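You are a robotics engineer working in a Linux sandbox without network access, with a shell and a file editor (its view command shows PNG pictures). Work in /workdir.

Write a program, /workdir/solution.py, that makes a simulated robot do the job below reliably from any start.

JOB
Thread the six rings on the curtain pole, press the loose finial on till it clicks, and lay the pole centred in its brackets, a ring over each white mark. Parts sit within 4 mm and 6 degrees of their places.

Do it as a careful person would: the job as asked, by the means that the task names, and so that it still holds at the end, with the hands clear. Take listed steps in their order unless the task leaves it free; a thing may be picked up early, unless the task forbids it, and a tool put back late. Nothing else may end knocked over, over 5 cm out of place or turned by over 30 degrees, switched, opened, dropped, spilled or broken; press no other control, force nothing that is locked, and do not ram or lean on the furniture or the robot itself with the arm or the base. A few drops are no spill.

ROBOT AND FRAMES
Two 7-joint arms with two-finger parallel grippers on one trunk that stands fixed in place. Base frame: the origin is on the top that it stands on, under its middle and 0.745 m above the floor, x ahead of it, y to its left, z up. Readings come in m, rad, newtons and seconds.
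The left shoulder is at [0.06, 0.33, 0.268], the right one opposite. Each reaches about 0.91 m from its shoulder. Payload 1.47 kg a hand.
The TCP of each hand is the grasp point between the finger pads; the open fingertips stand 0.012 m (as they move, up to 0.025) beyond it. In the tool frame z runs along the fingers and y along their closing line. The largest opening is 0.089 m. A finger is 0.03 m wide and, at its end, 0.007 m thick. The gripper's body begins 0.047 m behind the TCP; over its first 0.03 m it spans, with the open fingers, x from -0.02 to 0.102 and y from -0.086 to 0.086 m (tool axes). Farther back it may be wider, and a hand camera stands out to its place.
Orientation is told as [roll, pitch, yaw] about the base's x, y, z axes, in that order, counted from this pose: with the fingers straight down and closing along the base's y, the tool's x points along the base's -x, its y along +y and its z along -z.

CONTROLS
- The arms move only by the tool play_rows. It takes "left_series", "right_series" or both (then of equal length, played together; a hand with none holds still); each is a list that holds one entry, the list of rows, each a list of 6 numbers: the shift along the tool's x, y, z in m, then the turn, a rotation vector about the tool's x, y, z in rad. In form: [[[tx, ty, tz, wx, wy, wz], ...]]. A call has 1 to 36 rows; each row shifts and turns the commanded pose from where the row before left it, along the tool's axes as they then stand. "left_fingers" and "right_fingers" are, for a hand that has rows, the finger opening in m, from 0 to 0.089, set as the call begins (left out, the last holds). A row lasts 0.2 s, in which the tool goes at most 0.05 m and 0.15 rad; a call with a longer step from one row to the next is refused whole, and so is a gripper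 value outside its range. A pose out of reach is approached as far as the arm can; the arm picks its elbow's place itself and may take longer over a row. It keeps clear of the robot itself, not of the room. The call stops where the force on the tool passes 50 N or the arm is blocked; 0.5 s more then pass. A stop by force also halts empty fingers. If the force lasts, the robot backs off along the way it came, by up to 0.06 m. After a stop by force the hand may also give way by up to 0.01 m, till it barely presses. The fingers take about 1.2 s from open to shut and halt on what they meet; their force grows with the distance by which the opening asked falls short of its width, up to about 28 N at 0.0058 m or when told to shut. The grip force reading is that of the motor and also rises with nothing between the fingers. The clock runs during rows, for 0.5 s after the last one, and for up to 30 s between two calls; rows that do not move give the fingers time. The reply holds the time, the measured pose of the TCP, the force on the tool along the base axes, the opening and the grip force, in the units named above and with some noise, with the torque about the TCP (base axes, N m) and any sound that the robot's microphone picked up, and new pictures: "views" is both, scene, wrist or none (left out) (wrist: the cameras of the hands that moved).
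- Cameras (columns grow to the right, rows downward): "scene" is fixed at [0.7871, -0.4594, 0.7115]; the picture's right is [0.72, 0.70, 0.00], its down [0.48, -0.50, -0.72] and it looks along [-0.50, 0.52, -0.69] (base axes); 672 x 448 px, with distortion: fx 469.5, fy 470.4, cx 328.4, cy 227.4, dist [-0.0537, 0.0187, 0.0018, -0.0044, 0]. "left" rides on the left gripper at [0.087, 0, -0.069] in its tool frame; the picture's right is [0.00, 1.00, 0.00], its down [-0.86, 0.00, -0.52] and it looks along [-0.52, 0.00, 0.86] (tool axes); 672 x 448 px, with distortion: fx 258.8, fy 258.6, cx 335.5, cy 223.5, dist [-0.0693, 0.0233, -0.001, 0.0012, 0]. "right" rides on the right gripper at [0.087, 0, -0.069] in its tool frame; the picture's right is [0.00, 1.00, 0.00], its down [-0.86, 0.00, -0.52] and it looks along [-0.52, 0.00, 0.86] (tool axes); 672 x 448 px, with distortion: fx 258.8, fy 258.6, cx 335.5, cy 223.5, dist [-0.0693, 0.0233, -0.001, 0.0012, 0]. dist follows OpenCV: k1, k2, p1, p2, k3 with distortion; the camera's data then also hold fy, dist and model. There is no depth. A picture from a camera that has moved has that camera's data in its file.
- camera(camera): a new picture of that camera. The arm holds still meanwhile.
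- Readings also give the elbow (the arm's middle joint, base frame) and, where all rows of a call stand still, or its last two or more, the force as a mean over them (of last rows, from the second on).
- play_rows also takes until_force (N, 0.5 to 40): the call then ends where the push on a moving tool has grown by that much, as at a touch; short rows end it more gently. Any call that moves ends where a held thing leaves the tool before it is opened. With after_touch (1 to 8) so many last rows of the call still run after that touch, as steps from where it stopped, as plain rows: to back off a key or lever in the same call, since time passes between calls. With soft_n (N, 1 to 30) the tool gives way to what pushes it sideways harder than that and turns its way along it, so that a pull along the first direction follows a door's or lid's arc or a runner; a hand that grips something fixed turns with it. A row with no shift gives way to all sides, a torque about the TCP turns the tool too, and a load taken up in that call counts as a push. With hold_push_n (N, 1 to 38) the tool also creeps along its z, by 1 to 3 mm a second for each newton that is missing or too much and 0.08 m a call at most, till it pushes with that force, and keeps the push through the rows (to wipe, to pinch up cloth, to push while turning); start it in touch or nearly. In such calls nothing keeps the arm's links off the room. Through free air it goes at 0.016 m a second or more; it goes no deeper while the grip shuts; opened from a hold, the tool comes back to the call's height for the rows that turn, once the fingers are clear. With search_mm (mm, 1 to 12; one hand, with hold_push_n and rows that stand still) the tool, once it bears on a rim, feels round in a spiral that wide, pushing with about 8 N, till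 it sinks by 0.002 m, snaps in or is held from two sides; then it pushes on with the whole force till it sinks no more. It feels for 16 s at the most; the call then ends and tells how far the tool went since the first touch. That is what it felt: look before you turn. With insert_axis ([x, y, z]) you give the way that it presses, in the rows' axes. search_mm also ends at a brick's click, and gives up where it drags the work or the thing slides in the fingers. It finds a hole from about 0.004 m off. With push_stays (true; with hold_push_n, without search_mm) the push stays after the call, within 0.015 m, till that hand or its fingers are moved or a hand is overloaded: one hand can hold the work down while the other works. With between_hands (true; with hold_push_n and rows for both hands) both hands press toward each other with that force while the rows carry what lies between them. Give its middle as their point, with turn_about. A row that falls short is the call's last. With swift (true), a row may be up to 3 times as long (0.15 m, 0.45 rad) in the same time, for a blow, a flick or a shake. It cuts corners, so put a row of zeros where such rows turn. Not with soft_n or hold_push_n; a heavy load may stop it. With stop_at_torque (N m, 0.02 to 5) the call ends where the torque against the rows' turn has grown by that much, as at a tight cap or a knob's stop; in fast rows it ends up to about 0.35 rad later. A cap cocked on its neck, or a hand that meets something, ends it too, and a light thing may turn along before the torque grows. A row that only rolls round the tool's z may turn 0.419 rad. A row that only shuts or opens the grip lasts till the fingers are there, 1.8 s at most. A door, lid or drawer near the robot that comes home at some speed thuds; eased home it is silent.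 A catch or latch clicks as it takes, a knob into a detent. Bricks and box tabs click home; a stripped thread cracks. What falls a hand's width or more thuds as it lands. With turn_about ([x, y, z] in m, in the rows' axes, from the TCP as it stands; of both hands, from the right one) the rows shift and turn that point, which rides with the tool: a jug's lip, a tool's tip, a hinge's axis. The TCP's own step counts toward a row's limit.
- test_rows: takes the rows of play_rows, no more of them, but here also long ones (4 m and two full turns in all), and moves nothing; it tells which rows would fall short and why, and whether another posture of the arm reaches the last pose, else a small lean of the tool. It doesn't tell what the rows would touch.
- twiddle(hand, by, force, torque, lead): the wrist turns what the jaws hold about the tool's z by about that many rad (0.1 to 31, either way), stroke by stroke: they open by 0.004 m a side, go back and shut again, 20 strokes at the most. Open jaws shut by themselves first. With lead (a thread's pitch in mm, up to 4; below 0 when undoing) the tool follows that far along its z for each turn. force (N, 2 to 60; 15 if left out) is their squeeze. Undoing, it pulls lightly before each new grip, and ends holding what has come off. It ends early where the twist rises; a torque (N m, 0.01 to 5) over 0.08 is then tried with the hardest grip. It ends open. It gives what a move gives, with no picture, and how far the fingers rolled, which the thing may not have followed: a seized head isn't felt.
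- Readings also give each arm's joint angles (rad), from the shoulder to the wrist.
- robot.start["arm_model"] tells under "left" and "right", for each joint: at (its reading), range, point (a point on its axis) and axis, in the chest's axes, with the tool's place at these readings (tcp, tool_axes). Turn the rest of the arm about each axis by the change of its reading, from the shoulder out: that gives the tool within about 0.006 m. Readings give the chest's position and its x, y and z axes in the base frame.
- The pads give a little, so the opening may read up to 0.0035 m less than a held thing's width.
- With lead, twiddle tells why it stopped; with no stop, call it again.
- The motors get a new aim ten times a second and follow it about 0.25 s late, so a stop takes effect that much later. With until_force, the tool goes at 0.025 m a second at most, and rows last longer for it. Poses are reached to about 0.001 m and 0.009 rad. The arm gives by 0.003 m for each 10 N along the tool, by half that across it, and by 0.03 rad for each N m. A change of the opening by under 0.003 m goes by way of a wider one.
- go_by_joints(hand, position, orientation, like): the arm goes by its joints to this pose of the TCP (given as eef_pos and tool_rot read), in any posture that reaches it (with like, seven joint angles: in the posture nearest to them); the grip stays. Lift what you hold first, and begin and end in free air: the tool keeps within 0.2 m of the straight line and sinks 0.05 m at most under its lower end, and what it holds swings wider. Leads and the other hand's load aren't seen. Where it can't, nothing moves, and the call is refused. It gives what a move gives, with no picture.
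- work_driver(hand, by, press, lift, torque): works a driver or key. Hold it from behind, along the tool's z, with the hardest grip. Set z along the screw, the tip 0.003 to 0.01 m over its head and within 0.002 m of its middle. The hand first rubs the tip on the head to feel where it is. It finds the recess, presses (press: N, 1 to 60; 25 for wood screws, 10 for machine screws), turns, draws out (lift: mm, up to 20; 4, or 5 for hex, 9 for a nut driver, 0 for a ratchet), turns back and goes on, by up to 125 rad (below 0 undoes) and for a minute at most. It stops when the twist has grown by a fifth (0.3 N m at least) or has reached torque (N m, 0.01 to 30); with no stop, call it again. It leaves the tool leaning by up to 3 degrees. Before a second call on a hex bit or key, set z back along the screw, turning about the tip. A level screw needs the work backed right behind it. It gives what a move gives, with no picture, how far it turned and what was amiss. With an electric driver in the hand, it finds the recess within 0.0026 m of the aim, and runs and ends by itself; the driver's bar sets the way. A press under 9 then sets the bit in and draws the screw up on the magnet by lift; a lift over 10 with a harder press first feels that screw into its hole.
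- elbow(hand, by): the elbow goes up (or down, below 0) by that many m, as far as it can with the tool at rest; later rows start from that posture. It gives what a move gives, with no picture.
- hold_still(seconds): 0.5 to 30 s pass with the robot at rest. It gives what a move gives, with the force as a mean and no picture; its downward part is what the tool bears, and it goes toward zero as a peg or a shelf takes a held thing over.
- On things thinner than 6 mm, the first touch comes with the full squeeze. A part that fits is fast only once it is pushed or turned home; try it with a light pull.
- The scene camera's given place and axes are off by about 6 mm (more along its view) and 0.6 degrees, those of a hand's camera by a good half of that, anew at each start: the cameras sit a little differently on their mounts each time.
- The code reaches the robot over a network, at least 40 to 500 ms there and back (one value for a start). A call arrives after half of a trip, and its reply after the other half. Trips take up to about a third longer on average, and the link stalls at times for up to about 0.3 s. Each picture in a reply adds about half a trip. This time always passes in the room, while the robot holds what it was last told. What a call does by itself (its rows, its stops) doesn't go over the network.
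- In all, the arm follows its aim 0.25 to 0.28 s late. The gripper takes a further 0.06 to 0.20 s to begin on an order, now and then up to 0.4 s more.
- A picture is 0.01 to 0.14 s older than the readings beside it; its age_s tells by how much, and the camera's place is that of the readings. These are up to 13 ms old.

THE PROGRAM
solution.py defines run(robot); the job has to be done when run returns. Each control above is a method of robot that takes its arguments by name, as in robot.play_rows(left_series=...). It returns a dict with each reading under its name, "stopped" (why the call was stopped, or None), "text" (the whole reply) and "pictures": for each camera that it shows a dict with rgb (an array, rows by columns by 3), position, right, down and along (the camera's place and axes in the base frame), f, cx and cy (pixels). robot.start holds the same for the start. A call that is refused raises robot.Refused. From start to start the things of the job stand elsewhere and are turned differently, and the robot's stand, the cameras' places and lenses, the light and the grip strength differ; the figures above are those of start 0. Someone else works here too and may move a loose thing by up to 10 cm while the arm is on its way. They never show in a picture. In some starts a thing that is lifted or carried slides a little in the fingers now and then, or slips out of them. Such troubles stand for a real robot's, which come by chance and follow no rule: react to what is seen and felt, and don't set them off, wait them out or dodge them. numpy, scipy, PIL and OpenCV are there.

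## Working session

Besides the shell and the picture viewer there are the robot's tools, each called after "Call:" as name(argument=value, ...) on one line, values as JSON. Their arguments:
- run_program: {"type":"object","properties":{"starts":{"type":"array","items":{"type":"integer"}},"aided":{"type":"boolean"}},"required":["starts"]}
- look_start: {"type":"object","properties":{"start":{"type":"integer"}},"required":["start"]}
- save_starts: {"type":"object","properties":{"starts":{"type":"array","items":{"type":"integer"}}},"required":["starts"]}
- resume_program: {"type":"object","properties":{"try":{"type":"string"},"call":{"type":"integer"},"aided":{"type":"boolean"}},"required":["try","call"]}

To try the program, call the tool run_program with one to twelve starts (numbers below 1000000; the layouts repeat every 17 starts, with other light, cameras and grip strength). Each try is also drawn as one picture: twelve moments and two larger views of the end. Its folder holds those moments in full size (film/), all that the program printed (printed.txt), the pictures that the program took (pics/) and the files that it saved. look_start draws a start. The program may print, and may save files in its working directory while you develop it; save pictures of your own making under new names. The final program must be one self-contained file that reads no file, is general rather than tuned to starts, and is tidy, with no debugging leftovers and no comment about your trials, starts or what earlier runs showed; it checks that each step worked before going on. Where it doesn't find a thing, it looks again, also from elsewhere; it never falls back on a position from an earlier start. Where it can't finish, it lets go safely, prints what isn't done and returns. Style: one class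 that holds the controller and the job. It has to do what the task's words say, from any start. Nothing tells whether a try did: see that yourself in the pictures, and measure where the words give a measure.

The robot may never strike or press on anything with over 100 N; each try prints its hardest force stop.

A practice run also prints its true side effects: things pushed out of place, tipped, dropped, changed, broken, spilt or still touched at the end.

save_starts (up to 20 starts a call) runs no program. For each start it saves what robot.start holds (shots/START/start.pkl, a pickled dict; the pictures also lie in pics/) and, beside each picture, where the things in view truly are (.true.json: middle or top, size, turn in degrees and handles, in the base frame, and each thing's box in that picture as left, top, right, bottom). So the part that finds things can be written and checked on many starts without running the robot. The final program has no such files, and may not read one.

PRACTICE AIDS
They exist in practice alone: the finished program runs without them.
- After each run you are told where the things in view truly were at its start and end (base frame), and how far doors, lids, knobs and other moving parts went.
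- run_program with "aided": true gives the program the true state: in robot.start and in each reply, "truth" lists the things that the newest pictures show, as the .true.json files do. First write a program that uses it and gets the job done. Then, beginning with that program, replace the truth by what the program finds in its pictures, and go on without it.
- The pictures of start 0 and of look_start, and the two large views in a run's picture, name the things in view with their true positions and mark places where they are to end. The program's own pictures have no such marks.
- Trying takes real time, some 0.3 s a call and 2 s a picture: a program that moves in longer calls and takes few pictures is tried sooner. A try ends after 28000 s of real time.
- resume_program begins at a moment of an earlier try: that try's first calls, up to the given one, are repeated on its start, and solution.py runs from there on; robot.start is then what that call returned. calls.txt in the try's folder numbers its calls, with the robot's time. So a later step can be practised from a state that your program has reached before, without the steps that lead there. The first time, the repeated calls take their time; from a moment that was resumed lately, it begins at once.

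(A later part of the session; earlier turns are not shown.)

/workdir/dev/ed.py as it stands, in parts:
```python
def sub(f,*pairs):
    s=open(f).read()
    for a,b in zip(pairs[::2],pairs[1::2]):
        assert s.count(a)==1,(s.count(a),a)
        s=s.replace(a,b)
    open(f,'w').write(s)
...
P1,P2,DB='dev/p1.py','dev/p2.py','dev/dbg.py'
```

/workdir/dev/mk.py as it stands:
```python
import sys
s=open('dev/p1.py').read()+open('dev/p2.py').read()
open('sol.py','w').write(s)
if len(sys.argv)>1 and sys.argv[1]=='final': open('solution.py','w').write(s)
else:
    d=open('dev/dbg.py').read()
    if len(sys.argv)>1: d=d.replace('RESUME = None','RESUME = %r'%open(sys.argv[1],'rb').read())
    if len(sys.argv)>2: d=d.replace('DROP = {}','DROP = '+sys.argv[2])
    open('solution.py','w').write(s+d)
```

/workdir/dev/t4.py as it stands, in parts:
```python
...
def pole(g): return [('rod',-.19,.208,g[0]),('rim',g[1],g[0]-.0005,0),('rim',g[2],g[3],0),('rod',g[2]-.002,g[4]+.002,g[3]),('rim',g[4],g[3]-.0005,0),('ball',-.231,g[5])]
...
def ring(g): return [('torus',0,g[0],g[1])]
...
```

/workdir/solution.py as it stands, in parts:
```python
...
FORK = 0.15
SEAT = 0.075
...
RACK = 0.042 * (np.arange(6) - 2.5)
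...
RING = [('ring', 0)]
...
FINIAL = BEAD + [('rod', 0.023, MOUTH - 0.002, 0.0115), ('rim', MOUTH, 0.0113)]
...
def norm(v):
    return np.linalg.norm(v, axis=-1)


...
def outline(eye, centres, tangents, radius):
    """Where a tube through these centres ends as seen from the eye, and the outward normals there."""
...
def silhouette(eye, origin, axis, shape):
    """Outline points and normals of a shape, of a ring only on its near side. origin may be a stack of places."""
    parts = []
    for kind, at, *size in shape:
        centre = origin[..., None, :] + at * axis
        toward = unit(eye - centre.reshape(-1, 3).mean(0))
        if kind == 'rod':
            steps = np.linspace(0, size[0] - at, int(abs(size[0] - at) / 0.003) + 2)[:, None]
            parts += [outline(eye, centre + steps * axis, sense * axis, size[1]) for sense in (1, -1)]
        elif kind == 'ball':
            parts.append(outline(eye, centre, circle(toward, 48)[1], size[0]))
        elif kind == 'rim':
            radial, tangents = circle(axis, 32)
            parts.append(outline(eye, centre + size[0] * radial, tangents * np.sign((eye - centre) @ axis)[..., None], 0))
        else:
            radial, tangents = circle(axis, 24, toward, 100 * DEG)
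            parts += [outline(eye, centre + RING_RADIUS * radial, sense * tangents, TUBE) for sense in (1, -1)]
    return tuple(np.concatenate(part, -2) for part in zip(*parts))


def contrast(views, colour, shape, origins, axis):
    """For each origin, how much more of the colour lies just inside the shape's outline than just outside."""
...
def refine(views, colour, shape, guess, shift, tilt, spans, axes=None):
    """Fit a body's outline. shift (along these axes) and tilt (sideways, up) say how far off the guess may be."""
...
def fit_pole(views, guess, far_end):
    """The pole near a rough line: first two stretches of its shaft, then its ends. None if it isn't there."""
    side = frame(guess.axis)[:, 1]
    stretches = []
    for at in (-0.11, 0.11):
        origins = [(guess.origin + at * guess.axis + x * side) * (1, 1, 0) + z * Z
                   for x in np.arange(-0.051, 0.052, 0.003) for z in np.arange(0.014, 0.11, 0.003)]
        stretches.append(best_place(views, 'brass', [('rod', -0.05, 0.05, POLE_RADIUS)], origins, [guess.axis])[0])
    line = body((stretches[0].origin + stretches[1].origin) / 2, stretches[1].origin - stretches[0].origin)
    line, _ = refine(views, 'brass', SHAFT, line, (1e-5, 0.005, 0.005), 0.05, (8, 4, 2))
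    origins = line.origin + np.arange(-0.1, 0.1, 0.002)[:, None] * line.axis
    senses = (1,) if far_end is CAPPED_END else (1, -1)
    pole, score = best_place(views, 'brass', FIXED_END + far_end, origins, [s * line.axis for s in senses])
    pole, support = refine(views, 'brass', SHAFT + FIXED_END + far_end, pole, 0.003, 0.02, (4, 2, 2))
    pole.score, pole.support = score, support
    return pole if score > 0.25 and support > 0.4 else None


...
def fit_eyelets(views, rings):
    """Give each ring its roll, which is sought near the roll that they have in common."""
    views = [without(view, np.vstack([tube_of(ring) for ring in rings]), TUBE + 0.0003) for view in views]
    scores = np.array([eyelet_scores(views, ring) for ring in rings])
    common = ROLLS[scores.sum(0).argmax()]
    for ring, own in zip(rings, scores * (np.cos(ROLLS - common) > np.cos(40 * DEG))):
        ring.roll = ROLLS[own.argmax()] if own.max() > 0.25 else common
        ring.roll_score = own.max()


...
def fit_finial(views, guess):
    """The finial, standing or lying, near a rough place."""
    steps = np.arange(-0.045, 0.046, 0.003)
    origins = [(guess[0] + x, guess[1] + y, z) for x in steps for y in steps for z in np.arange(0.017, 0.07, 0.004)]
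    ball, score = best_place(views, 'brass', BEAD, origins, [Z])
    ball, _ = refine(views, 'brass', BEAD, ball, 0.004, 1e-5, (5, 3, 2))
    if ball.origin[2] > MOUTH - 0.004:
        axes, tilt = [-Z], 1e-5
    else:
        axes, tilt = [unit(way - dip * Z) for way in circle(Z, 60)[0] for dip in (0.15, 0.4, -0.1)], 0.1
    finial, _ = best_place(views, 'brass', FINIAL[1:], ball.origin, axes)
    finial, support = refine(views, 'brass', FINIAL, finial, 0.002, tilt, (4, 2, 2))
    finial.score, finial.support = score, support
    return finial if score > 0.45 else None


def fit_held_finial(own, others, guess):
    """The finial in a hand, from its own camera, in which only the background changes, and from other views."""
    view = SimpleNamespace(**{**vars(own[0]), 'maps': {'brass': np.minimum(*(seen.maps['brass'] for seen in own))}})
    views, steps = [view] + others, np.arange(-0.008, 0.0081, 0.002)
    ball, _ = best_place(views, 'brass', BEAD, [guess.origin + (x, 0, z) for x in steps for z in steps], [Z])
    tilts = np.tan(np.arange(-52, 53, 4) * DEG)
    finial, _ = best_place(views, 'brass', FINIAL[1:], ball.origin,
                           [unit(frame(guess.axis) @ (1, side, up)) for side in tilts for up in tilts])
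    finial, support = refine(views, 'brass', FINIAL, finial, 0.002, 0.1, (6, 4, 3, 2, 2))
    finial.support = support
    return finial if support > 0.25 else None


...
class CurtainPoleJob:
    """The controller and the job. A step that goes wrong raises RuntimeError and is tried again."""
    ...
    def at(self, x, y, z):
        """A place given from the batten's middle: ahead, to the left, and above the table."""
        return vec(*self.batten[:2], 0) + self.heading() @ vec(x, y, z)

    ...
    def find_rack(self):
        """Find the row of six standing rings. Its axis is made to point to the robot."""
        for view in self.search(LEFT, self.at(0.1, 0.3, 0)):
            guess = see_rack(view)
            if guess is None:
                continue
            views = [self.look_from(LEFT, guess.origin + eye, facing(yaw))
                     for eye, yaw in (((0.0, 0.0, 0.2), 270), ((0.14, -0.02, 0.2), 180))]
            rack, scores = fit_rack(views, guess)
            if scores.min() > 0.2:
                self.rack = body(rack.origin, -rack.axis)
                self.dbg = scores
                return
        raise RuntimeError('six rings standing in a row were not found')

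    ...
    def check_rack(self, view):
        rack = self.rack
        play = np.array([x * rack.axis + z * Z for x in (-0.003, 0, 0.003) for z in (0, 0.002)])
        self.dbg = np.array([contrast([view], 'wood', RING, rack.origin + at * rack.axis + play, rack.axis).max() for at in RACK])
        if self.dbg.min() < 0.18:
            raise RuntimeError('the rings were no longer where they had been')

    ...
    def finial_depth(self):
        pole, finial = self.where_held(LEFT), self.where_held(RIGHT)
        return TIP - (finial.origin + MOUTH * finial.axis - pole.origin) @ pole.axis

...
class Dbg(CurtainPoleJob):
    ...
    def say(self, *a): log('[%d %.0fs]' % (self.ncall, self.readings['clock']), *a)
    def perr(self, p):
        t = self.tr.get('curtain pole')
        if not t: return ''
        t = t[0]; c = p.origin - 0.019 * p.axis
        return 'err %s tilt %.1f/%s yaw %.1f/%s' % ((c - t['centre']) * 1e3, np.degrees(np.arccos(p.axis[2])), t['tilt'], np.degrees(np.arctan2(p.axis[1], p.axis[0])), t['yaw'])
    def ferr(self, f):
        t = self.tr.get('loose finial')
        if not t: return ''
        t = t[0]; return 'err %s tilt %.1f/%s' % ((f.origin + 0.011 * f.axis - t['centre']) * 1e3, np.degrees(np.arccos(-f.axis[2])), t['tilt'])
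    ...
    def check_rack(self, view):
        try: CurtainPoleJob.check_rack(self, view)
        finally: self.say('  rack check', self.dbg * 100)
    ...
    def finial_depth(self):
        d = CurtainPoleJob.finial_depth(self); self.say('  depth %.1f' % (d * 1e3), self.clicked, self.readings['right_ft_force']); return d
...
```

```bash
cd /workdir && sed -n 330,837p dev/p2.py
```

```text
        return without(view, np.array([self.at(*part[:3]) for part in parts]), parts[:, 3] + margin)

    def find_finial(self):
        """Find the finial wherever it lies, short of the left hand's place."""
        for view in self.search(RIGHT, self.at(0.06, -0.27, 0) if self.finial is None else self.finial.origin):
            guess = see_finial(self.loose_brass(view, 0.004))
            if guess is None or self.place_of(guess)[1] > 0.22:
                continue
            views = [self.loose_brass(self.look_from(RIGHT, guess * (1, 1, 0) + eye, facing(180)), 0.002)
                     for eye in ((0.13, 0.07, 0.2), (0.1, -0.07, 0.21))]
            finial = fit_finial(views, guess)
            if finial:
                self.finial = finial
                return
        raise RuntimeError('the loose finial was not found')

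    def measure_held_pole(self, views):
        """Find how the pole now sits in the left hand, in which it may have slid or tipped."""
        pole = self.where_held(LEFT)
        grip = pole.origin - self.held[LEFT].origin @ self.held[LEFT].axis * pole.axis
        pole, support = fit_held_pole(views, pole, self.far_end(), body(grip, self.pose(LEFT)[1][:, 1]))
        pole.support = support
        if support < 0.15:
            raise RuntimeError('the pole was not seen in the hand')
        self.note_held(LEFT, pole)
        self.pole = pole
        return pole

    # ------------------------------------------------------------ the pole

    def free_stretch(self, balance):
        """The place on the pole near its balance point where rings leave room for the fingers."""
        places = np.arange(-0.115, 0.116, 0.002)
        room = np.abs(places[:, None] - self.ring_places).min(1)
        return places[np.argmax(np.minimum(room, 0.036) - 0.05 * np.abs(places - balance))]

    def grasp_axes(self, hand, place, lean):
        """The place on the pole, tool axes across it with the camera toward its fixed finial, and the grip's depth."""
        spot = self.pole.origin + place * self.pole.axis
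        axes = frame(self.pole.axis) @ facing(0, lean)
        if self.capped and abs(yaw_and_lean(hand, spot, axes)[2] - np.pi) > 150 * DEG:
            axes = frame(-self.pole.axis) @ facing(0, lean)
        room = (spot[2] - BOARD_TOP - 0.002) / np.cos(lean * DEG) - 0.015 * np.tan(lean * DEG)
        return spot, axes, max(0.0155 if lean else 0.008, FINGERTIP - room)

    def reach_round_pole(self, hand, place, lean):
        """Bring the open fingers round the pole, after a last look that it is still there."""
        spot, axes, depth = self.grasp_axes(hand, place, lean)
        self.travel(hand, spot + 0.05 * Z, axes, (depth + 0.05) * Z, fingers=0.034)
        self.move(hand, spot, axes, (depth + 0.05) * Z, step=0.02)
        view = self.look(hand)
        pole, support = refine([view], 'brass', SHAFT + FIXED_END + self.far_end(), self.pole,
                               (0.001, 0.003, 0.0002), (0.01, 0.001), (8, 4, 2))
        pole.support = support
        if support < 0.25 or norm(pole.origin - self.pole.origin) > 0.005:
            raise RuntimeError('the pole is no longer where it was')
        self.pole = pole
        spot, axes, depth = self.grasp_axes(hand, place, lean)
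        self.move(hand, spot, axes, (depth + 0.035) * Z, step=0.01, exact=True)
        if not self.move(hand, spot, axes, depth * Z, step=0.004, touch=4) \
                and self.miss(hand, spot, axes, depth * Z) > 0.006:
            self.shift(hand, -0.05 * axes[:, 2], step=0.02)
            raise RuntimeError('the fingers met something beside the pole')
        return spot, axes, depth

    def shut_on_pole(self, hand):
        if not 0.012 < self.set_fingers(hand, 0.0) < 0.019:
            self.release(hand, 0.034)
            raise RuntimeError('the fingers missed the pole')

    def take_pole(self):
        """Pick the pole up with the left hand; a bare one far back and leaning, so that all rings fit on in reach."""
        if self.ring_places is None:
            reach = norm((self.rack.origin - 0.41 * self.rack.axis - SHOULDERS[LEFT])[:2])
            self.reach_round_pole(LEFT, -0.07, np.interp(reach, (0.75, 0.81), (14, 28)))
        else:
            self.reach_round_pole(LEFT, self.free_stretch(0 if self.capped else -0.04), 0)
        self.shut_on_pole(LEFT)
        self.note_held(LEFT, self.pole)
        self.laid, self.bank, self.failed_shifts = False, 0.0, []
        self.shift(LEFT, (0.15 - self.pole.origin[2]) * Z, step=0.012)

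    def carry(self, middle, axis, step=0.025, **options):
        """Take the held pole's middle to a place and its axis to a direction, with the hand banked to its left."""
        grip, axis = self.held[LEFT], unit(axis)
        axes = frame(axis) @ turn(-X * self.bank) @ frame(grip.axis, -Z).T
        place = -grip.origin @ grip.axis
        return self.move(LEFT, middle + place * axis, axes, grip.origin + place * grip.axis, step, **options)

    def lift_pole(self, height):
        """Raise the held pole straight up, slowly at first, to at least that height."""
        for level, step in ((0.075, 0.005), (height, 0.015)):
            if self.pole.origin[2] < level - 0.01:
                self.carry(self.pole.origin * (1, 1, 0) + level * Z, self.pole.axis * (1, 1, 0), step)

    def over_holders(self):
        return abs(self.place_of(self.pole.origin)[1] - 0.33) < 0.03 and abs(self.pole.axis[0]) > 0.95

    def hold_pole_across(self, y=0.08, z=0.2):
        """Hold the pole across the batten, so far out that the upper arm keeps leaning forward."""
        self.lift_pole(0.075 if self.over_holders() else 0.2)
        if not self.capped:
            self.bank = 0.0
        x = 0.42 - self.batten[0] if self.bank else max(0.125, 0.52 - self.batten[0])
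        self.carry(self.at(x, y, z), self.heading() @ X * np.sign(self.held[LEFT].axis[0]))
        self.raise_elbow(LEFT)

    def hold_pole_along(self, x):
        """Hold the pole along the batten, its tip to the left; the tip swings round by the robot's side."""
        if self.pole.axis[1] < -0.5 or self.over_holders():
            self.hold_pole_across()
        if self.pole.axis[1] < 0.95 or abs(self.place_of(self.pole.origin)[0] - x) > 0.03:
            self.lift_pole(0.17)
            self.carry(self.at(x, 0, 0.21), self.heading() @ Y)

    def put_pole_down(self):
        """Lay the pole back on its rests."""
        self.hold_pole_along(REST)
        self.carry(self.at(REST, 0, 0.08), self.heading() @ Y, 0.015)
        self.carry(self.at(REST, 0, 0.035), self.heading() @ Y, 0.005, touch=3)
        self.release(LEFT, 0.034)

    def aim_pole(self, tip, lift, step, **options):
        """Hold the pole in line with the row of rings, its tip at that place in the row and so much above it."""
        rack = self.rack
        return self.carry(rack.origin + (tip - TIP) * rack.axis + (0.0025 + lift) * Z, rack.axis, step, **options)

    def line_up(self):
        """Line the pole up with the rings, till it is seen to stay so and they still stand in their row."""
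        view = self.look(RIGHT)
        for _ in range(2):
            before = self.pole.axis
            self.measure_held_pole([view, self.look(LEFT)])
            tipped = norm(self.pole.axis - before) > 1.2 * DEG
            if tipped and self.pole.axis[2] > before[2] + 2 * DEG:
                raise RuntimeError('the tip of the pole came down on something')
            self.aim_pole(self.tip_in_row(), 0, 0.008, exact=True)
            view = self.look(RIGHT)
            if not tipped:
                return self.check_rack(view)
        raise RuntimeError('the pole keeps tipping in the hand')

    def check_rack(self, view):
        rack = self.rack
        play = np.array([x * rack.axis + z * Z for x in (-0.003, 0, 0.003) for z in (0, 0.002)])
        self.dbg = np.array([contrast([view], 'wood', RING, rack.origin + at * rack.axis + play, rack.axis).max() for at in RACK])
        if self.dbg.min() < 0.18:
            raise RuntimeError('the rings were no longer where they had been')

    def tip_in_row(self):
        return (self.pole.origin - self.rack.origin) @ self.rack.axis + TIP

    def push_pole(self, tip):
        """Push the tip on to that place in the row. After a touch it is eased back and lined up again."""
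        for _ in range(3):
            self.line_up()
            if self.aim_pole(tip, 0, 0.005, touch=3):
                return
            self.aim_pole(self.tip_in_row() - 0.005, 0, 0.005)
        raise RuntimeError('the pole met a ring')

    def thread_rings(self):
        """Push the pole's tip through the whole row of rings as they stand in their holders."""
        start = RACK[0] - 0.025
        self.park(RIGHT)
        if self.held[LEFT]:
            if self.pole.origin[2] < 0.06:
                self.shift(LEFT, (start - self.tip_in_row()) * self.rack.axis, step=0.005)
            self.lift_pole(0.15)
            self.put_pole_down()
        self.find_rack()
        self.find_pole()
        self.take_pole()
        self.aim_pole(start, 0.11, 0.025)
        side = frame(-self.rack.axis)
        view = self.look_from(RIGHT, self.rack.origin + side @ vec(0.11, -0.28, 0.16), side @ facing(90, -32))
        self.check_rack(view)
        self.measure_held_pole([view, self.look(LEFT)])
        self.aim_pole(start, 0.035, 0.015)
        for tip in (RACK[0] - 0.015, RACK[2] + 0.015, RACK[5] + 0.034):
            self.push_pole(tip)
        self.line_up()
        places = TIP - self.tip_in_row() + RACK
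        if places.max() > COLLAR - 0.008:
            raise RuntimeError('the pole is not through all rings')
        self.ring_places = places

    # ------------------------------------------------------------ the finial

    def clearance(self, points):
        """How near these points come to the table or to what stands on it."""
        return (np.abs(self.place_of(points)[:, None] - BLOCKS[:, :3]) - BLOCKS[:, 3:]).max(-1).min()

    def rate_finial_grip(self, yaw, pitch, depth):
        """A grip on the finial and its cost. It is fit for pressing if it holds the ball with the mouth in sight."""
        axes = facing(yaw, pitch)
        across, askew, ahead = self.finial.axis @ axes
        lengthwise = abs(askew) > 0.7
        grip = SimpleNamespace(axes=axes, point=depth * Z, width=2 * BALL_RADIUS, spot=self.finial.origin,
                               fit=not lengthwise and -10 * DEG < np.arctan2(across, ahead) < 97 * DEG)
        if lengthwise:
            grip.width, grip.spot = BALL_RADIUS + MOUTH, grip.spot + (MOUTH - BALL_RADIUS) / 2 * self.finial.axis
        position = grip.spot - axes @ grip.point
        fingers = np.vstack([(FINGER + (grip.width / 2 + gap) * Y) * (1, side, 1)
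                             for gap in (0, 0.007) for side in (1, -1)])
        off_middle = abs(yaw_and_lean(RIGHT, position, axes)[2] - np.pi) / DEG
        grip.cost = (2000 * max(0.002 - self.clearance(position + fingers @ axes.T), 0)
                     + 300 * max(0.012 - self.clearance(position + PALM @ axes.T), 0)
                     + 150 * norm(elbow_room(RIGHT, position - 0.06 * axes[:, 2], axes))
                     + max(off_middle - 160, 0) + off_middle / 600 + abs(pitch) / 60 + 100 * depth
                     + 2 * abs(askew) + 4 * (not grip.fit))
        return grip

    def take_finial(self):
        """Pick the finial up. Where no fit grip has room, it is first moved to a free part of the board."""
        self.park(LEFT)
        self.find_finial()
        yaws = np.arange(0, 360, 15)
        if self.finial.axis[2] > -0.7:
            heading = np.degrees(np.arctan2(*self.finial.axis[1::-1]))
            yaws = heading + vec(0, 12, -12, 24, -24, 90, -90, 180, 168, 192, 156, 204)
        grip = self.finial_grip = min((self.rate_finial_grip(yaw, pitch, depth) for yaw in yaws
                                       for pitch in range(-45, 46, 5) for depth in (0.01, 0.013, 0.016)),
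                                      key=lambda grip: grip.cost)
        above = (grip.spot - 0.07 * grip.axes[:, 2]) * (1, 1, 0) + 0.15 * Z
        self.travel(RIGHT, above + elbow_room(RIGHT, above, grip.axes), grip.axes, fingers=grip.width + 0.014)
        self.move(RIGHT, grip.spot, grip.axes, grip.point + 0.05 * Z, step=0.02, exact=True)
        if contrast([self.look(RIGHT)], 'brass', BEAD, self.finial.origin, Z)[0] < 0.4:
            raise RuntimeError('the finial is no longer where it was')
        self.move(RIGHT, grip.spot, grip.axes, grip.point, step=0.004, touch=4)
        if abs(self.set_fingers(RIGHT, 0.0) - grip.width) > 0.004:
            self.release(RIGHT, grip.width + 0.014)
            raise RuntimeError('the fingers missed the finial')
        self.note_held(RIGHT, self.finial)
        self.held[RIGHT].origin[1] -= (grip.spot - self.pose(RIGHT)[0]) @ grip.axes[:, 1]
        self.shift(RIGHT, 0.04 * Z, step=0.012)
        if not grip.fit:
            self.put_finial_down()

    def put_finial_down(self):
        """Set the finial on the free end of the board, leaning as it did when it was picked up."""
        grip, place = self.finial_grip, self.at(0.1, -0.3, BOARD_TOP + BALL_RADIUS)
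        was, now = (np.arctan2(*(spot - SHOULDERS[RIGHT])[1::-1]) for spot in (grip.spot, place))
        axes, ball = turn(Z * (now - was)) @ grip.axes, self.held[RIGHT].origin
        self.travel(RIGHT, place + 0.11 * Z, axes, ball, step=0.03)
        self.move(RIGHT, place + 0.035 * Z, axes, ball, step=0.015)
        self.move(RIGHT, place - 0.002 * Z, axes, ball, step=0.003, touch=3)
        self.release(RIGHT, grip.width + 0.014)

    def measure_held_finial(self):
        """Show the finial to the left camera from two sides to find how it sits in the right hand."""
        own, views = [], []
        for yaw in (215, 160):
            axes = self.heading() @ turn(X * 30 * DEG) @ facing(yaw)
            self.travel(RIGHT, self.at(0.075, -0.1, 0.115), axes, self.held[RIGHT].origin, step=0.022)
            if not views:
                self.hold_pole_across()
                self.carry(self.at(0.1, 0.08, 0.2), self.pole.axis * (1, 1, 0))
            own.append(seen_from(self.look(RIGHT), *self.pose(RIGHT)))
            views.append(seen_from(self.look(LEFT), *self.pose(RIGHT)))
        finial = fit_held_finial(own, views, self.held[RIGHT])
        if finial is None:
            raise RuntimeError('the finial was not seen in the hand')
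        self.held[RIGHT].origin, self.held[RIGHT].axis = finial.origin, finial.axis

    def offer_finial(self, depth, aside=(0, 0), step=0.03, grip=None, **options):
        """Hold the finial in line with the pole, its mouth so far over the tip and so far to the side and up."""
        pole, grip = self.where_held(LEFT), grip or self.held[RIGHT]
        own = frame(pole.axis)
        axes = frame(-pole.axis, own[:, 2] + 0.6 * own[:, 1]) @ frame(grip.axis, CAMERA - grip.origin).T
        goal = pole.origin + own @ vec(TIP - depth, *aside)
        return self.move(RIGHT, goal, axes, grip.origin + MOUTH * grip.axis, step, **options)

    def finial_depth(self):
        pole, finial = self.where_held(LEFT), self.where_held(RIGHT)
        return TIP - (finial.origin + MOUTH * finial.axis - pole.origin) @ pole.axis

    def face_pole_tip(self):
        """Hold the pole out with its tip to the right and measure it with the right camera from both sides.

        The hand banks, so that part of the finial's leverage will bear on the pads and not on their friction.
        """
        self.travel(RIGHT, self.at(0.07, -0.2, 0.16), facing(200), step=0.03)
        self.bank = 36 * DEG
        self.carry(self.at(0.07, 0.21, 0.15), self.heading() @ -Y)
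        ahead = body(0.01 * Z, Z)
        self.offer_finial(-0.09, (0, 0.03), grip=ahead)
        views = [self.look(LEFT)]
        for aside in ((0.045, -0.015), (-0.045, 0.03)):
            self.offer_finial(-0.035, aside, grip=ahead)
            finial = self.where_held(RIGHT)
            views.append(without(self.look(RIGHT), finial.origin + vec(0, 0.02, 0.033)[:, None] * finial.axis,
                                 (0.018, 0.015, 0.015)))
        self.measure_held_pole(views)

    def press_finial(self):
        """Press the finial on. Where it meets the rim of the tip, it is offered again a little to one side."""
        self.measure_held_finial()
        self.face_pole_tip()
        self.offer_finial(-0.04)
        self.clicked = False
        for k in range(7):
            aside = 0.0013 * np.sqrt(k) * vec(np.sin(2.4 * k), np.cos(2.4 * k))
            self.offer_finial(-0.005, aside, 0.01, exact=True)
            self.offer_finial(SOCKET + 0.002, aside, 0.001, touch=2)
            if not self.clicked and self.finial_depth() > 0.004:
                self.offer_finial(SOCKET + 0.008, aside, 0.001, touch=5)
            self.dbg = aside, self.finial_depth()
            if self.clicked:
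                self.capped = True
                self.release(RIGHT, 0.06)
                self.park(RIGHT)
                return
            self.shift(RIGHT, (self.finial_depth() + 0.008) * self.pole.axis, step=0.003)
        self.offer_finial(-0.06)
        raise RuntimeError('the finial did not click')

    # ------------------------------------------------------------ the brackets

    def lay_pole(self):
        """Lower the pole into the brackets so that no ring comes down on one."""
        self.park(RIGHT)
        self.hold_pole_along(0)
        self.carry(self.at(0, 0, 0.17), self.heading() @ Y, 0.015)
        views = [self.look_over(RIGHT, (0.24, -0.25, 0.29), 180, -22),
                 self.look_over(RIGHT, (0.24, -0.06, 0.29), 155, -25), self.look(LEFT)]
        self.check_batten(views[:2])
        rings = fit_rings(views[:2], self.measure_held_pole(views))
        self.dbg = rings
        places = [ring.place for ring in rings if ring.score > 0.25]
        if len(places) > 3:
            self.ring_places = np.pad(places, (0, len(MARKS) - len(places)), 'edge')
        shift, along = choose_shift(self.ring_places, self.failed_shifts), self.heading() @ Y
        self.carry(self.at(0, shift, SEAT + 0.06), along, 0.012)
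        self.measure_held_pole([self.look(RIGHT), self.look(LEFT)])
        if self.carry(self.at(0, shift, SEAT + 0.024), along, 0.005, touch=3, exact=True):
            self.carry(self.at(0, shift, SEAT), along, 0.002, touch=6)
        if self.pole.origin[2] > SEAT + 0.006:
            self.failed_shifts.append(shift)
            self.carry(self.at(0, shift, SEAT + 0.06), along, 0.01)
            raise RuntimeError('the pole came down on something')
        self.laid = True
        self.release(LEFT, 0.034)
        self.park(LEFT)

    def inspect(self):
        """Measure batten, pole and rings in the brackets from the front."""
        views = [self.look_over(RIGHT, (0.13, y, 0.19), 180, -28) for y in (-0.105, 0.0, 0.105)]
        views.append(self.look_over(RIGHT, (0.03, 0.0, 0.3)))
        self.check_batten(views)
        pole = fit_pole(views, body(self.at(0, 0, SEAT), self.heading() @ Y), CAPPED_END)
        if pole is None or max(norm(np.cross(self.at(0, y, SEAT) - pole.origin, pole.axis)) for y in (-FORK, FORK)) > 0.004:
            self.laid = False
            raise RuntimeError('the pole is not seated in its brackets')
        self.pole = pole
        rings = self.find_rings(views)
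        fit_eyelets([self.loose_brass(view, 0.001) for view in views], rings)
        for ring in rings:
            ring.y = self.place_of(ring.origin)[1]
            ring.skew = np.arccos(min(ring.axis @ pole.axis, 1))
            ring.yaw = np.arctan(-(ring.axis @ self.heading() @ X) / (ring.axis @ self.heading() @ Y))
        return rings

    def settle_pole(self, slide, roll):
        """Slide the pole along in its brackets and roll it, stroke by stroke; the rings roll along on it."""
        spot, upright, depth = self.reach_round_pole(RIGHT, self.free_stretch(0), 0)
        axis = self.pole.axis
        strokes = int(abs(roll) / (75 * DEG)) + 1
        start, end = stroke(upright, axis, roll / strokes)
        for _ in range(strokes):
            self.move(RIGHT, spot, start, depth * Z, 0.02, exact=True)
            self.shut_on_pole(RIGHT)
            self.move(RIGHT, spot + 0.0015 * Z, start, depth * Z)
            spot = spot + slide / strokes * axis
            self.move(RIGHT, spot + 0.0015 * Z, end, depth * Z, 0.015)
            self.move(RIGHT, spot, end, depth * Z, 0.001)
            self.set_fingers(RIGHT, 0.03)
        self.move(RIGHT, spot, upright, depth * Z, 0.02)
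        self.shift(RIGHT, 0.06 * Z, step=0.02)

    def move_ring(self, y0, start, y1, end, point, width):
        """Pinch a ring at this point of the tool, lift it off the pole a little and set it down elsewhere."""
        centre, goal = self.at(0, y0, SEAT - SAG), self.at(0, y1, SEAT - SAG)
        self.travel(RIGHT, centre, start, point + 0.055 * Z, fingers=width + 0.011, exact=True)
        if self.move(RIGHT, centre, start, point, 0.005, touch=3, exact=True) \
                and abs(self.set_fingers(RIGHT, 0.0) - width) < 0.0035:
            self.move(RIGHT, centre + 0.004 * Z, start, point, 0.004)
            self.move(RIGHT, goal + 0.004 * Z, end, point, 0.012, exact=True)
            self.move(RIGHT, goal + 0.0003 * Z, end, point, 0.002)
        self.release(RIGHT, width + 0.009)

    def set_ring(self, ring, y, roll):
        """Take a ring to y and roll it, pinched at its front, which squares it."""
        start, end = stroke(self.heading() @ facing(180), self.heading() @ Y, roll)
        front = ring.y + RING_RADIUS * np.sin(ring.yaw)
        beside_fork = min(abs(abs(place) - FORK) for place in (front, y)) < 0.022
        self.move_ring(front, start, y, end, vec(-0.0312 if beside_fork else -0.0297, 0, 0.0165), 2 * TUBE)

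    def part_ring(self, ring, y, gap):
        """Take a ring to y from a neighbour that close, held across its width by the very edge of the fingers."""
        square = self.heading() @ facing(270)
        self.move_ring(ring.y, turn(Z * ring.yaw) @ square, y, square, vec(0.015 * np.sign(gap) - gap / 2, 0, 0.0175),
                       2 * (RING_RADIUS + TUBE))

    def set_rings(self, rings, aims, rolls, chosen):
        """Set the chosen rings in an order in which none has to pass another."""
        down = [k for k in chosen if aims[k] <= rings[k].y]
        for k in down + [k for k in chosen if k not in down][::-1]:
            gap = min((other.y - rings[k].y for other in rings if other is not rings[k]), key=abs)
            if abs(gap) < 0.02:
                self.part_ring(rings[k], aims[k], gap)
            else:
                self.set_ring(rings[k], aims[k], rolls[k])
            rings[k].y = aims[k]

    def arrange(self):
        """Look at the pole in its brackets and do the next thing that it lacks. True once it lacks nothing."""
        rings = self.inspect()
        shift = self.place_of(self.pole.origin)[1]
        places, astray = self.ring_places, strays(self.ring_places)
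        aims = ring_aims(places, shift)
        if strays(aims).sum() < astray.sum() and np.diff(np.where(astray, aims, places)).min() > 0.02:
            self.set_rings(rings, aims + shift, np.zeros(6), np.flatnonzero(astray))
            return False
        if astray.any() and np.abs(aims - places).max() > 0.005:
            self.set_rings(rings, aims + shift, np.zeros(6), np.flatnonzero(np.abs(aims - places) > 0.003))
            return False
        if abs(shift) > 0.008 or astray.any():
            self.park(RIGHT)
            self.take_pole()
            return False
        rolls = np.array([ring.roll for ring in rings])
        common = min(rolls, key=lambda roll: np.abs(np.sin((rolls - roll) / 2)).sum()) if self.rollings < 3 else 0
        if abs(common) > 12 * DEG or abs(shift) > 0.002:
            self.rollings += abs(common) > 12 * DEG
            self.settle_pole(-shift, -common * (RING_RADIUS - TUBE) / POLE_RADIUS)
            return False
        slack = 1 if self.ring_passes < 2 else 1.5
        rolls *= self.ring_passes < 3 and abs(rolls).max() < 60 * DEG
        amiss = [k for k, ring in enumerate(rings)
                 if abs(ring.y - MARKS[k]) > 0.0018 * slack or ring.skew > 3.2 * DEG * slack or abs(rolls[k]) > 5 * DEG]
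        self.ring_passes += 1
        self.set_rings(rings, MARKS, np.clip(-rolls, -35 * DEG, 35 * DEG), amiss)
        return not amiss

    # ------------------------------------------------------------ the whole job

    def next_step(self):
        """Do the first step that is still open. True once the job is done."""
        if not self.mounts:
            self.survey()
        elif self.ring_places is None:
            self.thread_rings()
        elif self.laid:
            return self.arrange()
        elif not self.held[LEFT]:
            self.park(RIGHT)
            self.find_rings(self.find_pole())
            self.take_pole()
        elif self.capped:
            self.lay_pole()
        elif self.held[RIGHT]:
            self.press_finial()
        else:
            self.take_finial()
        return False

    def attempt(self, step, *arguments):
        """Do a step and return its result; a setback is reported and counted instead."""
        try:
            return step(*arguments)
        except RuntimeError as setback:
            print(f'Setback: {setback}.')
            self.setbacks[str(setback).split(' (')[0]] += 1
            return None

    def clear_hand(self, hand):
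        if not self.held[hand] and self.readings[hand + '_width'] < 0.02:
            self.set_fingers(hand, 0.03)
        self.park(hand)

    def give_up(self):
        """Put down what the hands hold and tell what is not done."""
        for hand, put_down in ((RIGHT, self.put_finial_down), (LEFT, self.put_pole_down)):
            if self.held[hand]:
                self.attempt(put_down)
            if self.batten is not None:
                self.attempt(self.clear_hand, hand)
        parts = {'threading the rings': self.ring_places is not None, 'pressing the finial on': self.capped,
                 'laying the pole in its brackets': self.laid, 'centring the pole and its rings': False}
        print('Not done: ' + ', '.join(part for part, done in parts.items() if not done) + '.')

    def run(self):
        for _ in range(40):
            done = self.attempt(self.next_step)
            if done is not False and self.batten is not None:
                for hand in (RIGHT, LEFT):
                    self.attempt(self.clear_hand, hand)
            if done:
                print('Done: the pole lies centred in its brackets, with a ring over each mark.')
                return
            if sum(self.setbacks.values()) > 12 or max(self.setbacks.values(), default=0) > 3:
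                break
        self.give_up()


def run(robot):
    CurtainPoleJob(robot).run()
```

```bash
cd /workdir && cat dev/dbg.py
```

```text
# ======== dev wrapper
import pickle, traceback
np.set_printoptions(precision=1, suppress=True, linewidth=220)
import builtins
def log(*a):
    with open('log.txt', 'a') as f: builtins.print(*a, file=f)
def print(*a):
    log(*a); builtins.print(str(a[0])[:150] if 'Traceback' not in str(a[0]) else a[0])
class Dbg(CurtainPoleJob):
    dbg = None; rack = None; tr = {}; ncall = 0; depth = 0
    def call(self, control, **a):
        self.ncall += 1
        if self.ncall in DROP:
            h = DROP[self.ncall]; self.say('TEST DROP', h)
            for w in (0.045, 0.0): self.robot.play_rows(**{h + '_series': [[[0.0] * 6]], h + '_fingers': w})
        try: r = CurtainPoleJob.call(self, control, **a)
        finally:
            q = self.readings
            with open('arms.txt', 'a') as f: f.write(' '.join([str(self.ncall), control] + ['%.4f' % v for h in (LEFT, RIGHT) for k in ('_eef_pos', '_tool_rot', '_elbow', '_joint angles', '_ft_force', '_moment') for v in q[h + k]]) + '\n')
        for l in r['text'].split('\n'):
            if 'heard' in l or (control != 'elbow' and ('short' in l or 'reach' in l or 'clear of' in l)): log('   >> [%d]' % self.ncall, l[:130])
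        if 'pictures' in r and r['pictures'] and r.get('truth') is not None:
            new = {}
            for t in r['truth']: new.setdefault(t['name'], []).append(t)
            self.tr = {**self.tr, **new}
        return r
    def look(self, camera):
        v = CurtainPoleJob.look(self, camera); v.n = self.ncall
        return v
    def move(self, hand, goal, axes=None, point=0 * Z, *a, **k):
        ok = CurtainPoleJob.move(self, hand, goal, axes, point, *a, **k)
        p, R = self.pose(hand); e = p + R @ point - goal
        if not ok: self.say('   touch', hand, e * 1e3, self.readings[hand + '_ft_force'], self.readings[hand + '_moment'])
        elif norm(e) > 0.004: self.say('   off', hand, e * 1e3, self.readings[hand + '_joint angles'])
        return ok
    def say(self, *a): log('[%d %.0fs]' % (self.ncall, self.readings['clock']), *a)
    def perr(self, p):
        t = self.tr.get('curtain pole')
        if not t: return ''
        t = t[0]; c = p.origin - 0.019 * p.axis
        return 'err %s tilt %.1f/%s yaw %.1f/%s' % ((c - t['centre']) * 1e3, np.degrees(np.arccos(p.axis[2])), t['tilt'], np.degrees(np.arctan2(p.axis[1], p.axis[0])), t['yaw'])
    def ferr(self, f):
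        t = self.tr.get('loose finial')
        if not t: return ''
        t = t[0]; return 'err %s tilt %.1f/%s' % ((f.origin + 0.011 * f.axis - t['centre']) * 1e3, np.degrees(np.arccos(-f.axis[2])), t['tilt'])
    def survey(self):
        CurtainPoleJob.survey(self); self.say('survey', self.batten * 1e3, {k: v * 1e3 for k, v in self.mounts.items()}, {k: np.array(v) * 100 for k, v in self.balances.items()})
    def check_batten(self, views):
        b, _, sup = fit_batten(views, self.batten, (6, 3, 2)); self.say('  batten', (b - self.batten) * (1e3, 1e3, 57.3), '%.2f' % sup); CurtainPoleJob.check_batten(self, views)
    def find_rack(self):
        CurtainPoleJob.find_rack(self); r = self.rack; self.say('rack', (r.origin - self.at(0, 0, 0)) * 1e3, r.axis * 1e3, self.dbg * 100)
    def check_rack(self, view):
        try: CurtainPoleJob.check_rack(self, view)
        finally: self.say('  rack check', self.dbg * 100)
    def find_pole(self):
        v = CurtainPoleJob.find_pole(self); self.say('pole', (self.pole.origin - self.at(0, 0, 0)) * 1e3, self.perr(self.pole), '%.2f %.2f' % (self.pole.score, self.pole.support)); return v
    def find_finial(self):
        CurtainPoleJob.find_finial(self); f = self.finial; self.say('finial', (f.origin - self.at(0, 0, 0)) * 1e3, self.ferr(f), '%.2f %.2f' % (f.score, f.support))
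    def reach_round_pole(self, *a):
        r = CurtainPoleJob.reach_round_pole(self, *a); self.say('round', a, '%.2f' % self.pole.support); return r
    def measure_held_pole(self, views):
        o = self.where_held(LEFT); p = CurtainPoleJob.measure_held_pole(self, views)
        self.say(' held pole', 'tip moved', (p.origin + TIP * p.axis - o.origin - TIP * o.axis) * 1e3, self.perr(p), '%.2f' % p.support); return p
    def measure_held_finial(self):
        o = body(self.held[RIGHT].origin, self.held[RIGHT].axis); CurtainPoleJob.measure_held_finial(self); p = self.held[RIGHT]
        self.say(' held finial', 'at', p.origin * 1e3, p.axis * 57.3, 'moved', (p.origin - o.origin) * 1e3, (p.axis - o.axis) * 57.3, self.ferr(self.where_held(RIGHT)))
    def finial_depth(self):
        d = CurtainPoleJob.finial_depth(self); self.say('  depth %.1f' % (d * 1e3), self.clicked, self.readings['right_ft_force']); return d
    def take_finial(self):
        try: CurtainPoleJob.take_finial(self)
        finally:
            g = self.finial_grip
            if g: self.say('finial grip', np.degrees(Rotation.from_matrix(g.axes @ DOWN).as_euler('xyz')), g.point * 1e3, g.width, g.fit, '%.2f' % g.cost)
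    def thread_rings(self):
        CurtainPoleJob.thread_rings(self); self.say('threaded', self.ring_places * 1e3)
    def lay_pole(self):
        old = self.ring_places; self.dbg = []
        try: CurtainPoleJob.lay_pole(self)
        finally: self.say('lay', (self.pole.origin - self.at(0, 0, 0)) * 1e3, 'rings', old * 1e3, np.array([r.place for r in self.dbg]) * 1e3, [int(r.score * 100) for r in self.dbg])
    def inspect(self):
        r = CurtainPoleJob.inspect(self)
        self.say('inspect', self.batten * 1e3, 'shift %.1f' % (self.place_of(self.pole.origin)[1] * 1e3), self.perr(self.pole))
        if r:
            log('    y', np.array([x.y for x in r]) * 1e3, 'skew', np.degrees([x.skew for x in r]), 'roll', np.degrees([x.roll for x in r]), 'sc', [int(x.score * 100) for x in r], [int(x.roll_score * 100) for x in r])
            t = sorted(self.tr.get('curtain ring', []), key=lambda t: t['centre'][1])
            if t: log('    T', np.array([x['centre'][1] - self.batten[1] for x in t]) * 1e3, 'yaw', [x['yaw'] for x in t], 'tilt', [x['tilt'] for x in t])
        return r
    def set_fingers(self, hand, opening):
        w = CurtainPoleJob.set_fingers(self, hand, opening)
        if opening == 0: self.say('    shut', hand, '%.1f' % (w * 1e3))
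        return w
    def next_step(self):
        st = {k: v for k, v in vars(self).items() if k not in ('robot', 'readings')}
        pickle.dump(st, open('state_%03d.pkl' % self.ncall, 'wb'))
        return CurtainPoleJob.next_step(self)

RESUME = None
DROP = {}
def run(robot):
    job = Dbg(robot)
    if RESUME: vars(job).update(pickle.loads(RESUME))
    try: job.run()
    except Exception: print(traceback.format_exc(limit=-4))
```

```bash
cd /workdir && cat dev/ed.py && python3 - <<'EOF'
import sys
sys.path.insert(0,'dev')
from ed import *
sub(P1,"""            parts.append(outline(eye, centre + size[0] * radial, tangents * np.sign((eye - centre) @ axis)[..., None], 0))
""","""            sense = np.sign((eye - centre) @ axis)[..., None]
            parts.append(outline(eye, centre + size[0] * radial, sense * tangents, 0))
""",
"""    pole.score, pole.support = score, support
""","",
"""        ring.roll_score = own.max()
""","",
"""    finial, support = refine(views, 'brass', FINIAL, finial, 0.002, tilt, (4, 2, 2))
    finial.score, finial.support = score, support
""","""    finial, _ = refine(views, 'brass', FINIAL, finial, 0.002, tilt, (4, 2, 2))
""",
"""    finial.support = support
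""","")
sub(P2,"""                self.dbg = scores
""","",
"""        pole.support = support
        if support < 0.15""","""        if support < 0.15""",
"""        pole.support = support
        if support < 0.25""","""        if support < 0.25""",
"""            if not tipped:
                return self.check_rack(view)
""","""            if not tipped:
                self.check_rack(view)
                return
""",
"""        rack = self.rack
        play = np.array([x * rack.axis + z * Z for x in (-0.003, 0, 0.003) for z in (0, 0.002)])
        self.dbg = np.array([contrast([view], 'wood', RING, rack.origin + at * rack.axis + play, rack.axis).max() for at in RACK])
        if self.dbg.min() < 0.18:
""","""        \"\"\"Make sure that each ring still stands where it was found.\"\"\"
        rack = self.rack
        near = rack.origin + np.array([x * rack.axis + z * Z for x in (-0.003, 0, 0.003) for z in (0, 0.002)])
        if min(contrast([view], 'wood', RING, near + at * rack.axis, rack.axis).max() for at in RACK) < 0.18:
""",
"""            self.dbg = aside, self.finial_depth()
""","",
"""        self.dbg = rings
""","",
"""        if pole is None or max(norm(np.cross(self.at(0, y, SEAT) - pole.origin, pole.axis)) for y in (-FORK, FORK)) > 0.004:
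""","""        seats = np.array([self.at(0, y, SEAT) for y in (-FORK, FORK)])
        if pole is None or norm(np.cross(seats - pole.origin, pole.axis)).max() > 0.004:
""")
sub(DB,"""r.axis * 1e3, self.dbg * 100)""","""r.axis * 1e3)""",
"""    def check_rack(self, view):
        try: CurtainPoleJob.check_rack(self, view)
        finally: self.say('  rack check', self.dbg * 100)
""","",
""", self.perr(self.pole), '%.2f %.2f' % (self.pole.score, self.pole.support)); return v""",""", self.perr(self.pole)); return v""",
""", self.ferr(f), '%.2f %.2f' % (f.score, f.support))""",""", self.ferr(f))""",
"""self.say('round', a, '%.2f' % self.pole.support)""","""self.say('round', a)""",
""", self.perr(p), '%.2f' % p.support); return p""",""", self.perr(p)); return p""",
"""old = self.ring_places; self.dbg = []""","""old = self.ring_places""",
"""np.array([r.place for r in self.dbg]) * 1e3, [int(r.score * 100) for r in self.dbg])""","""self.ring_places * 1e3)""",
""", [int(x.roll_score * 100) for x in r])""",""")""")
EOF
python3 dev/mk.py final && awk 'length>120{print FILENAME": "FNR": "length}' solution.py; grep -n "dbg\|\.support\|roll_score" solution.py; python3 -m pyflakes solution.py 2>&1 | head; python3 -c "import ast;ast.parse(open('/workdir/solution.py').read())"; wc solution.py
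```

```text
def sub(f,*pairs):
    s=open(f).read()
    for a,b in zip(pairs[::2],pairs[1::2]):
        assert s.count(a)==1,(s.count(a),a)
        s=s.replace(a,b)
    open(f,'w').write(s)
def between(f,a,b,new):
    s=open(f).read(); i=s.index(a); j=s.index(b,i+1); open(f,'w').write(s[:i]+new+s[j:])
P1,P2,DB='dev/p1.py','dev/p2.py','dev/dbg.py'
python3.13: No module named pyflakes
 1337  8470 67662 solution.py
```

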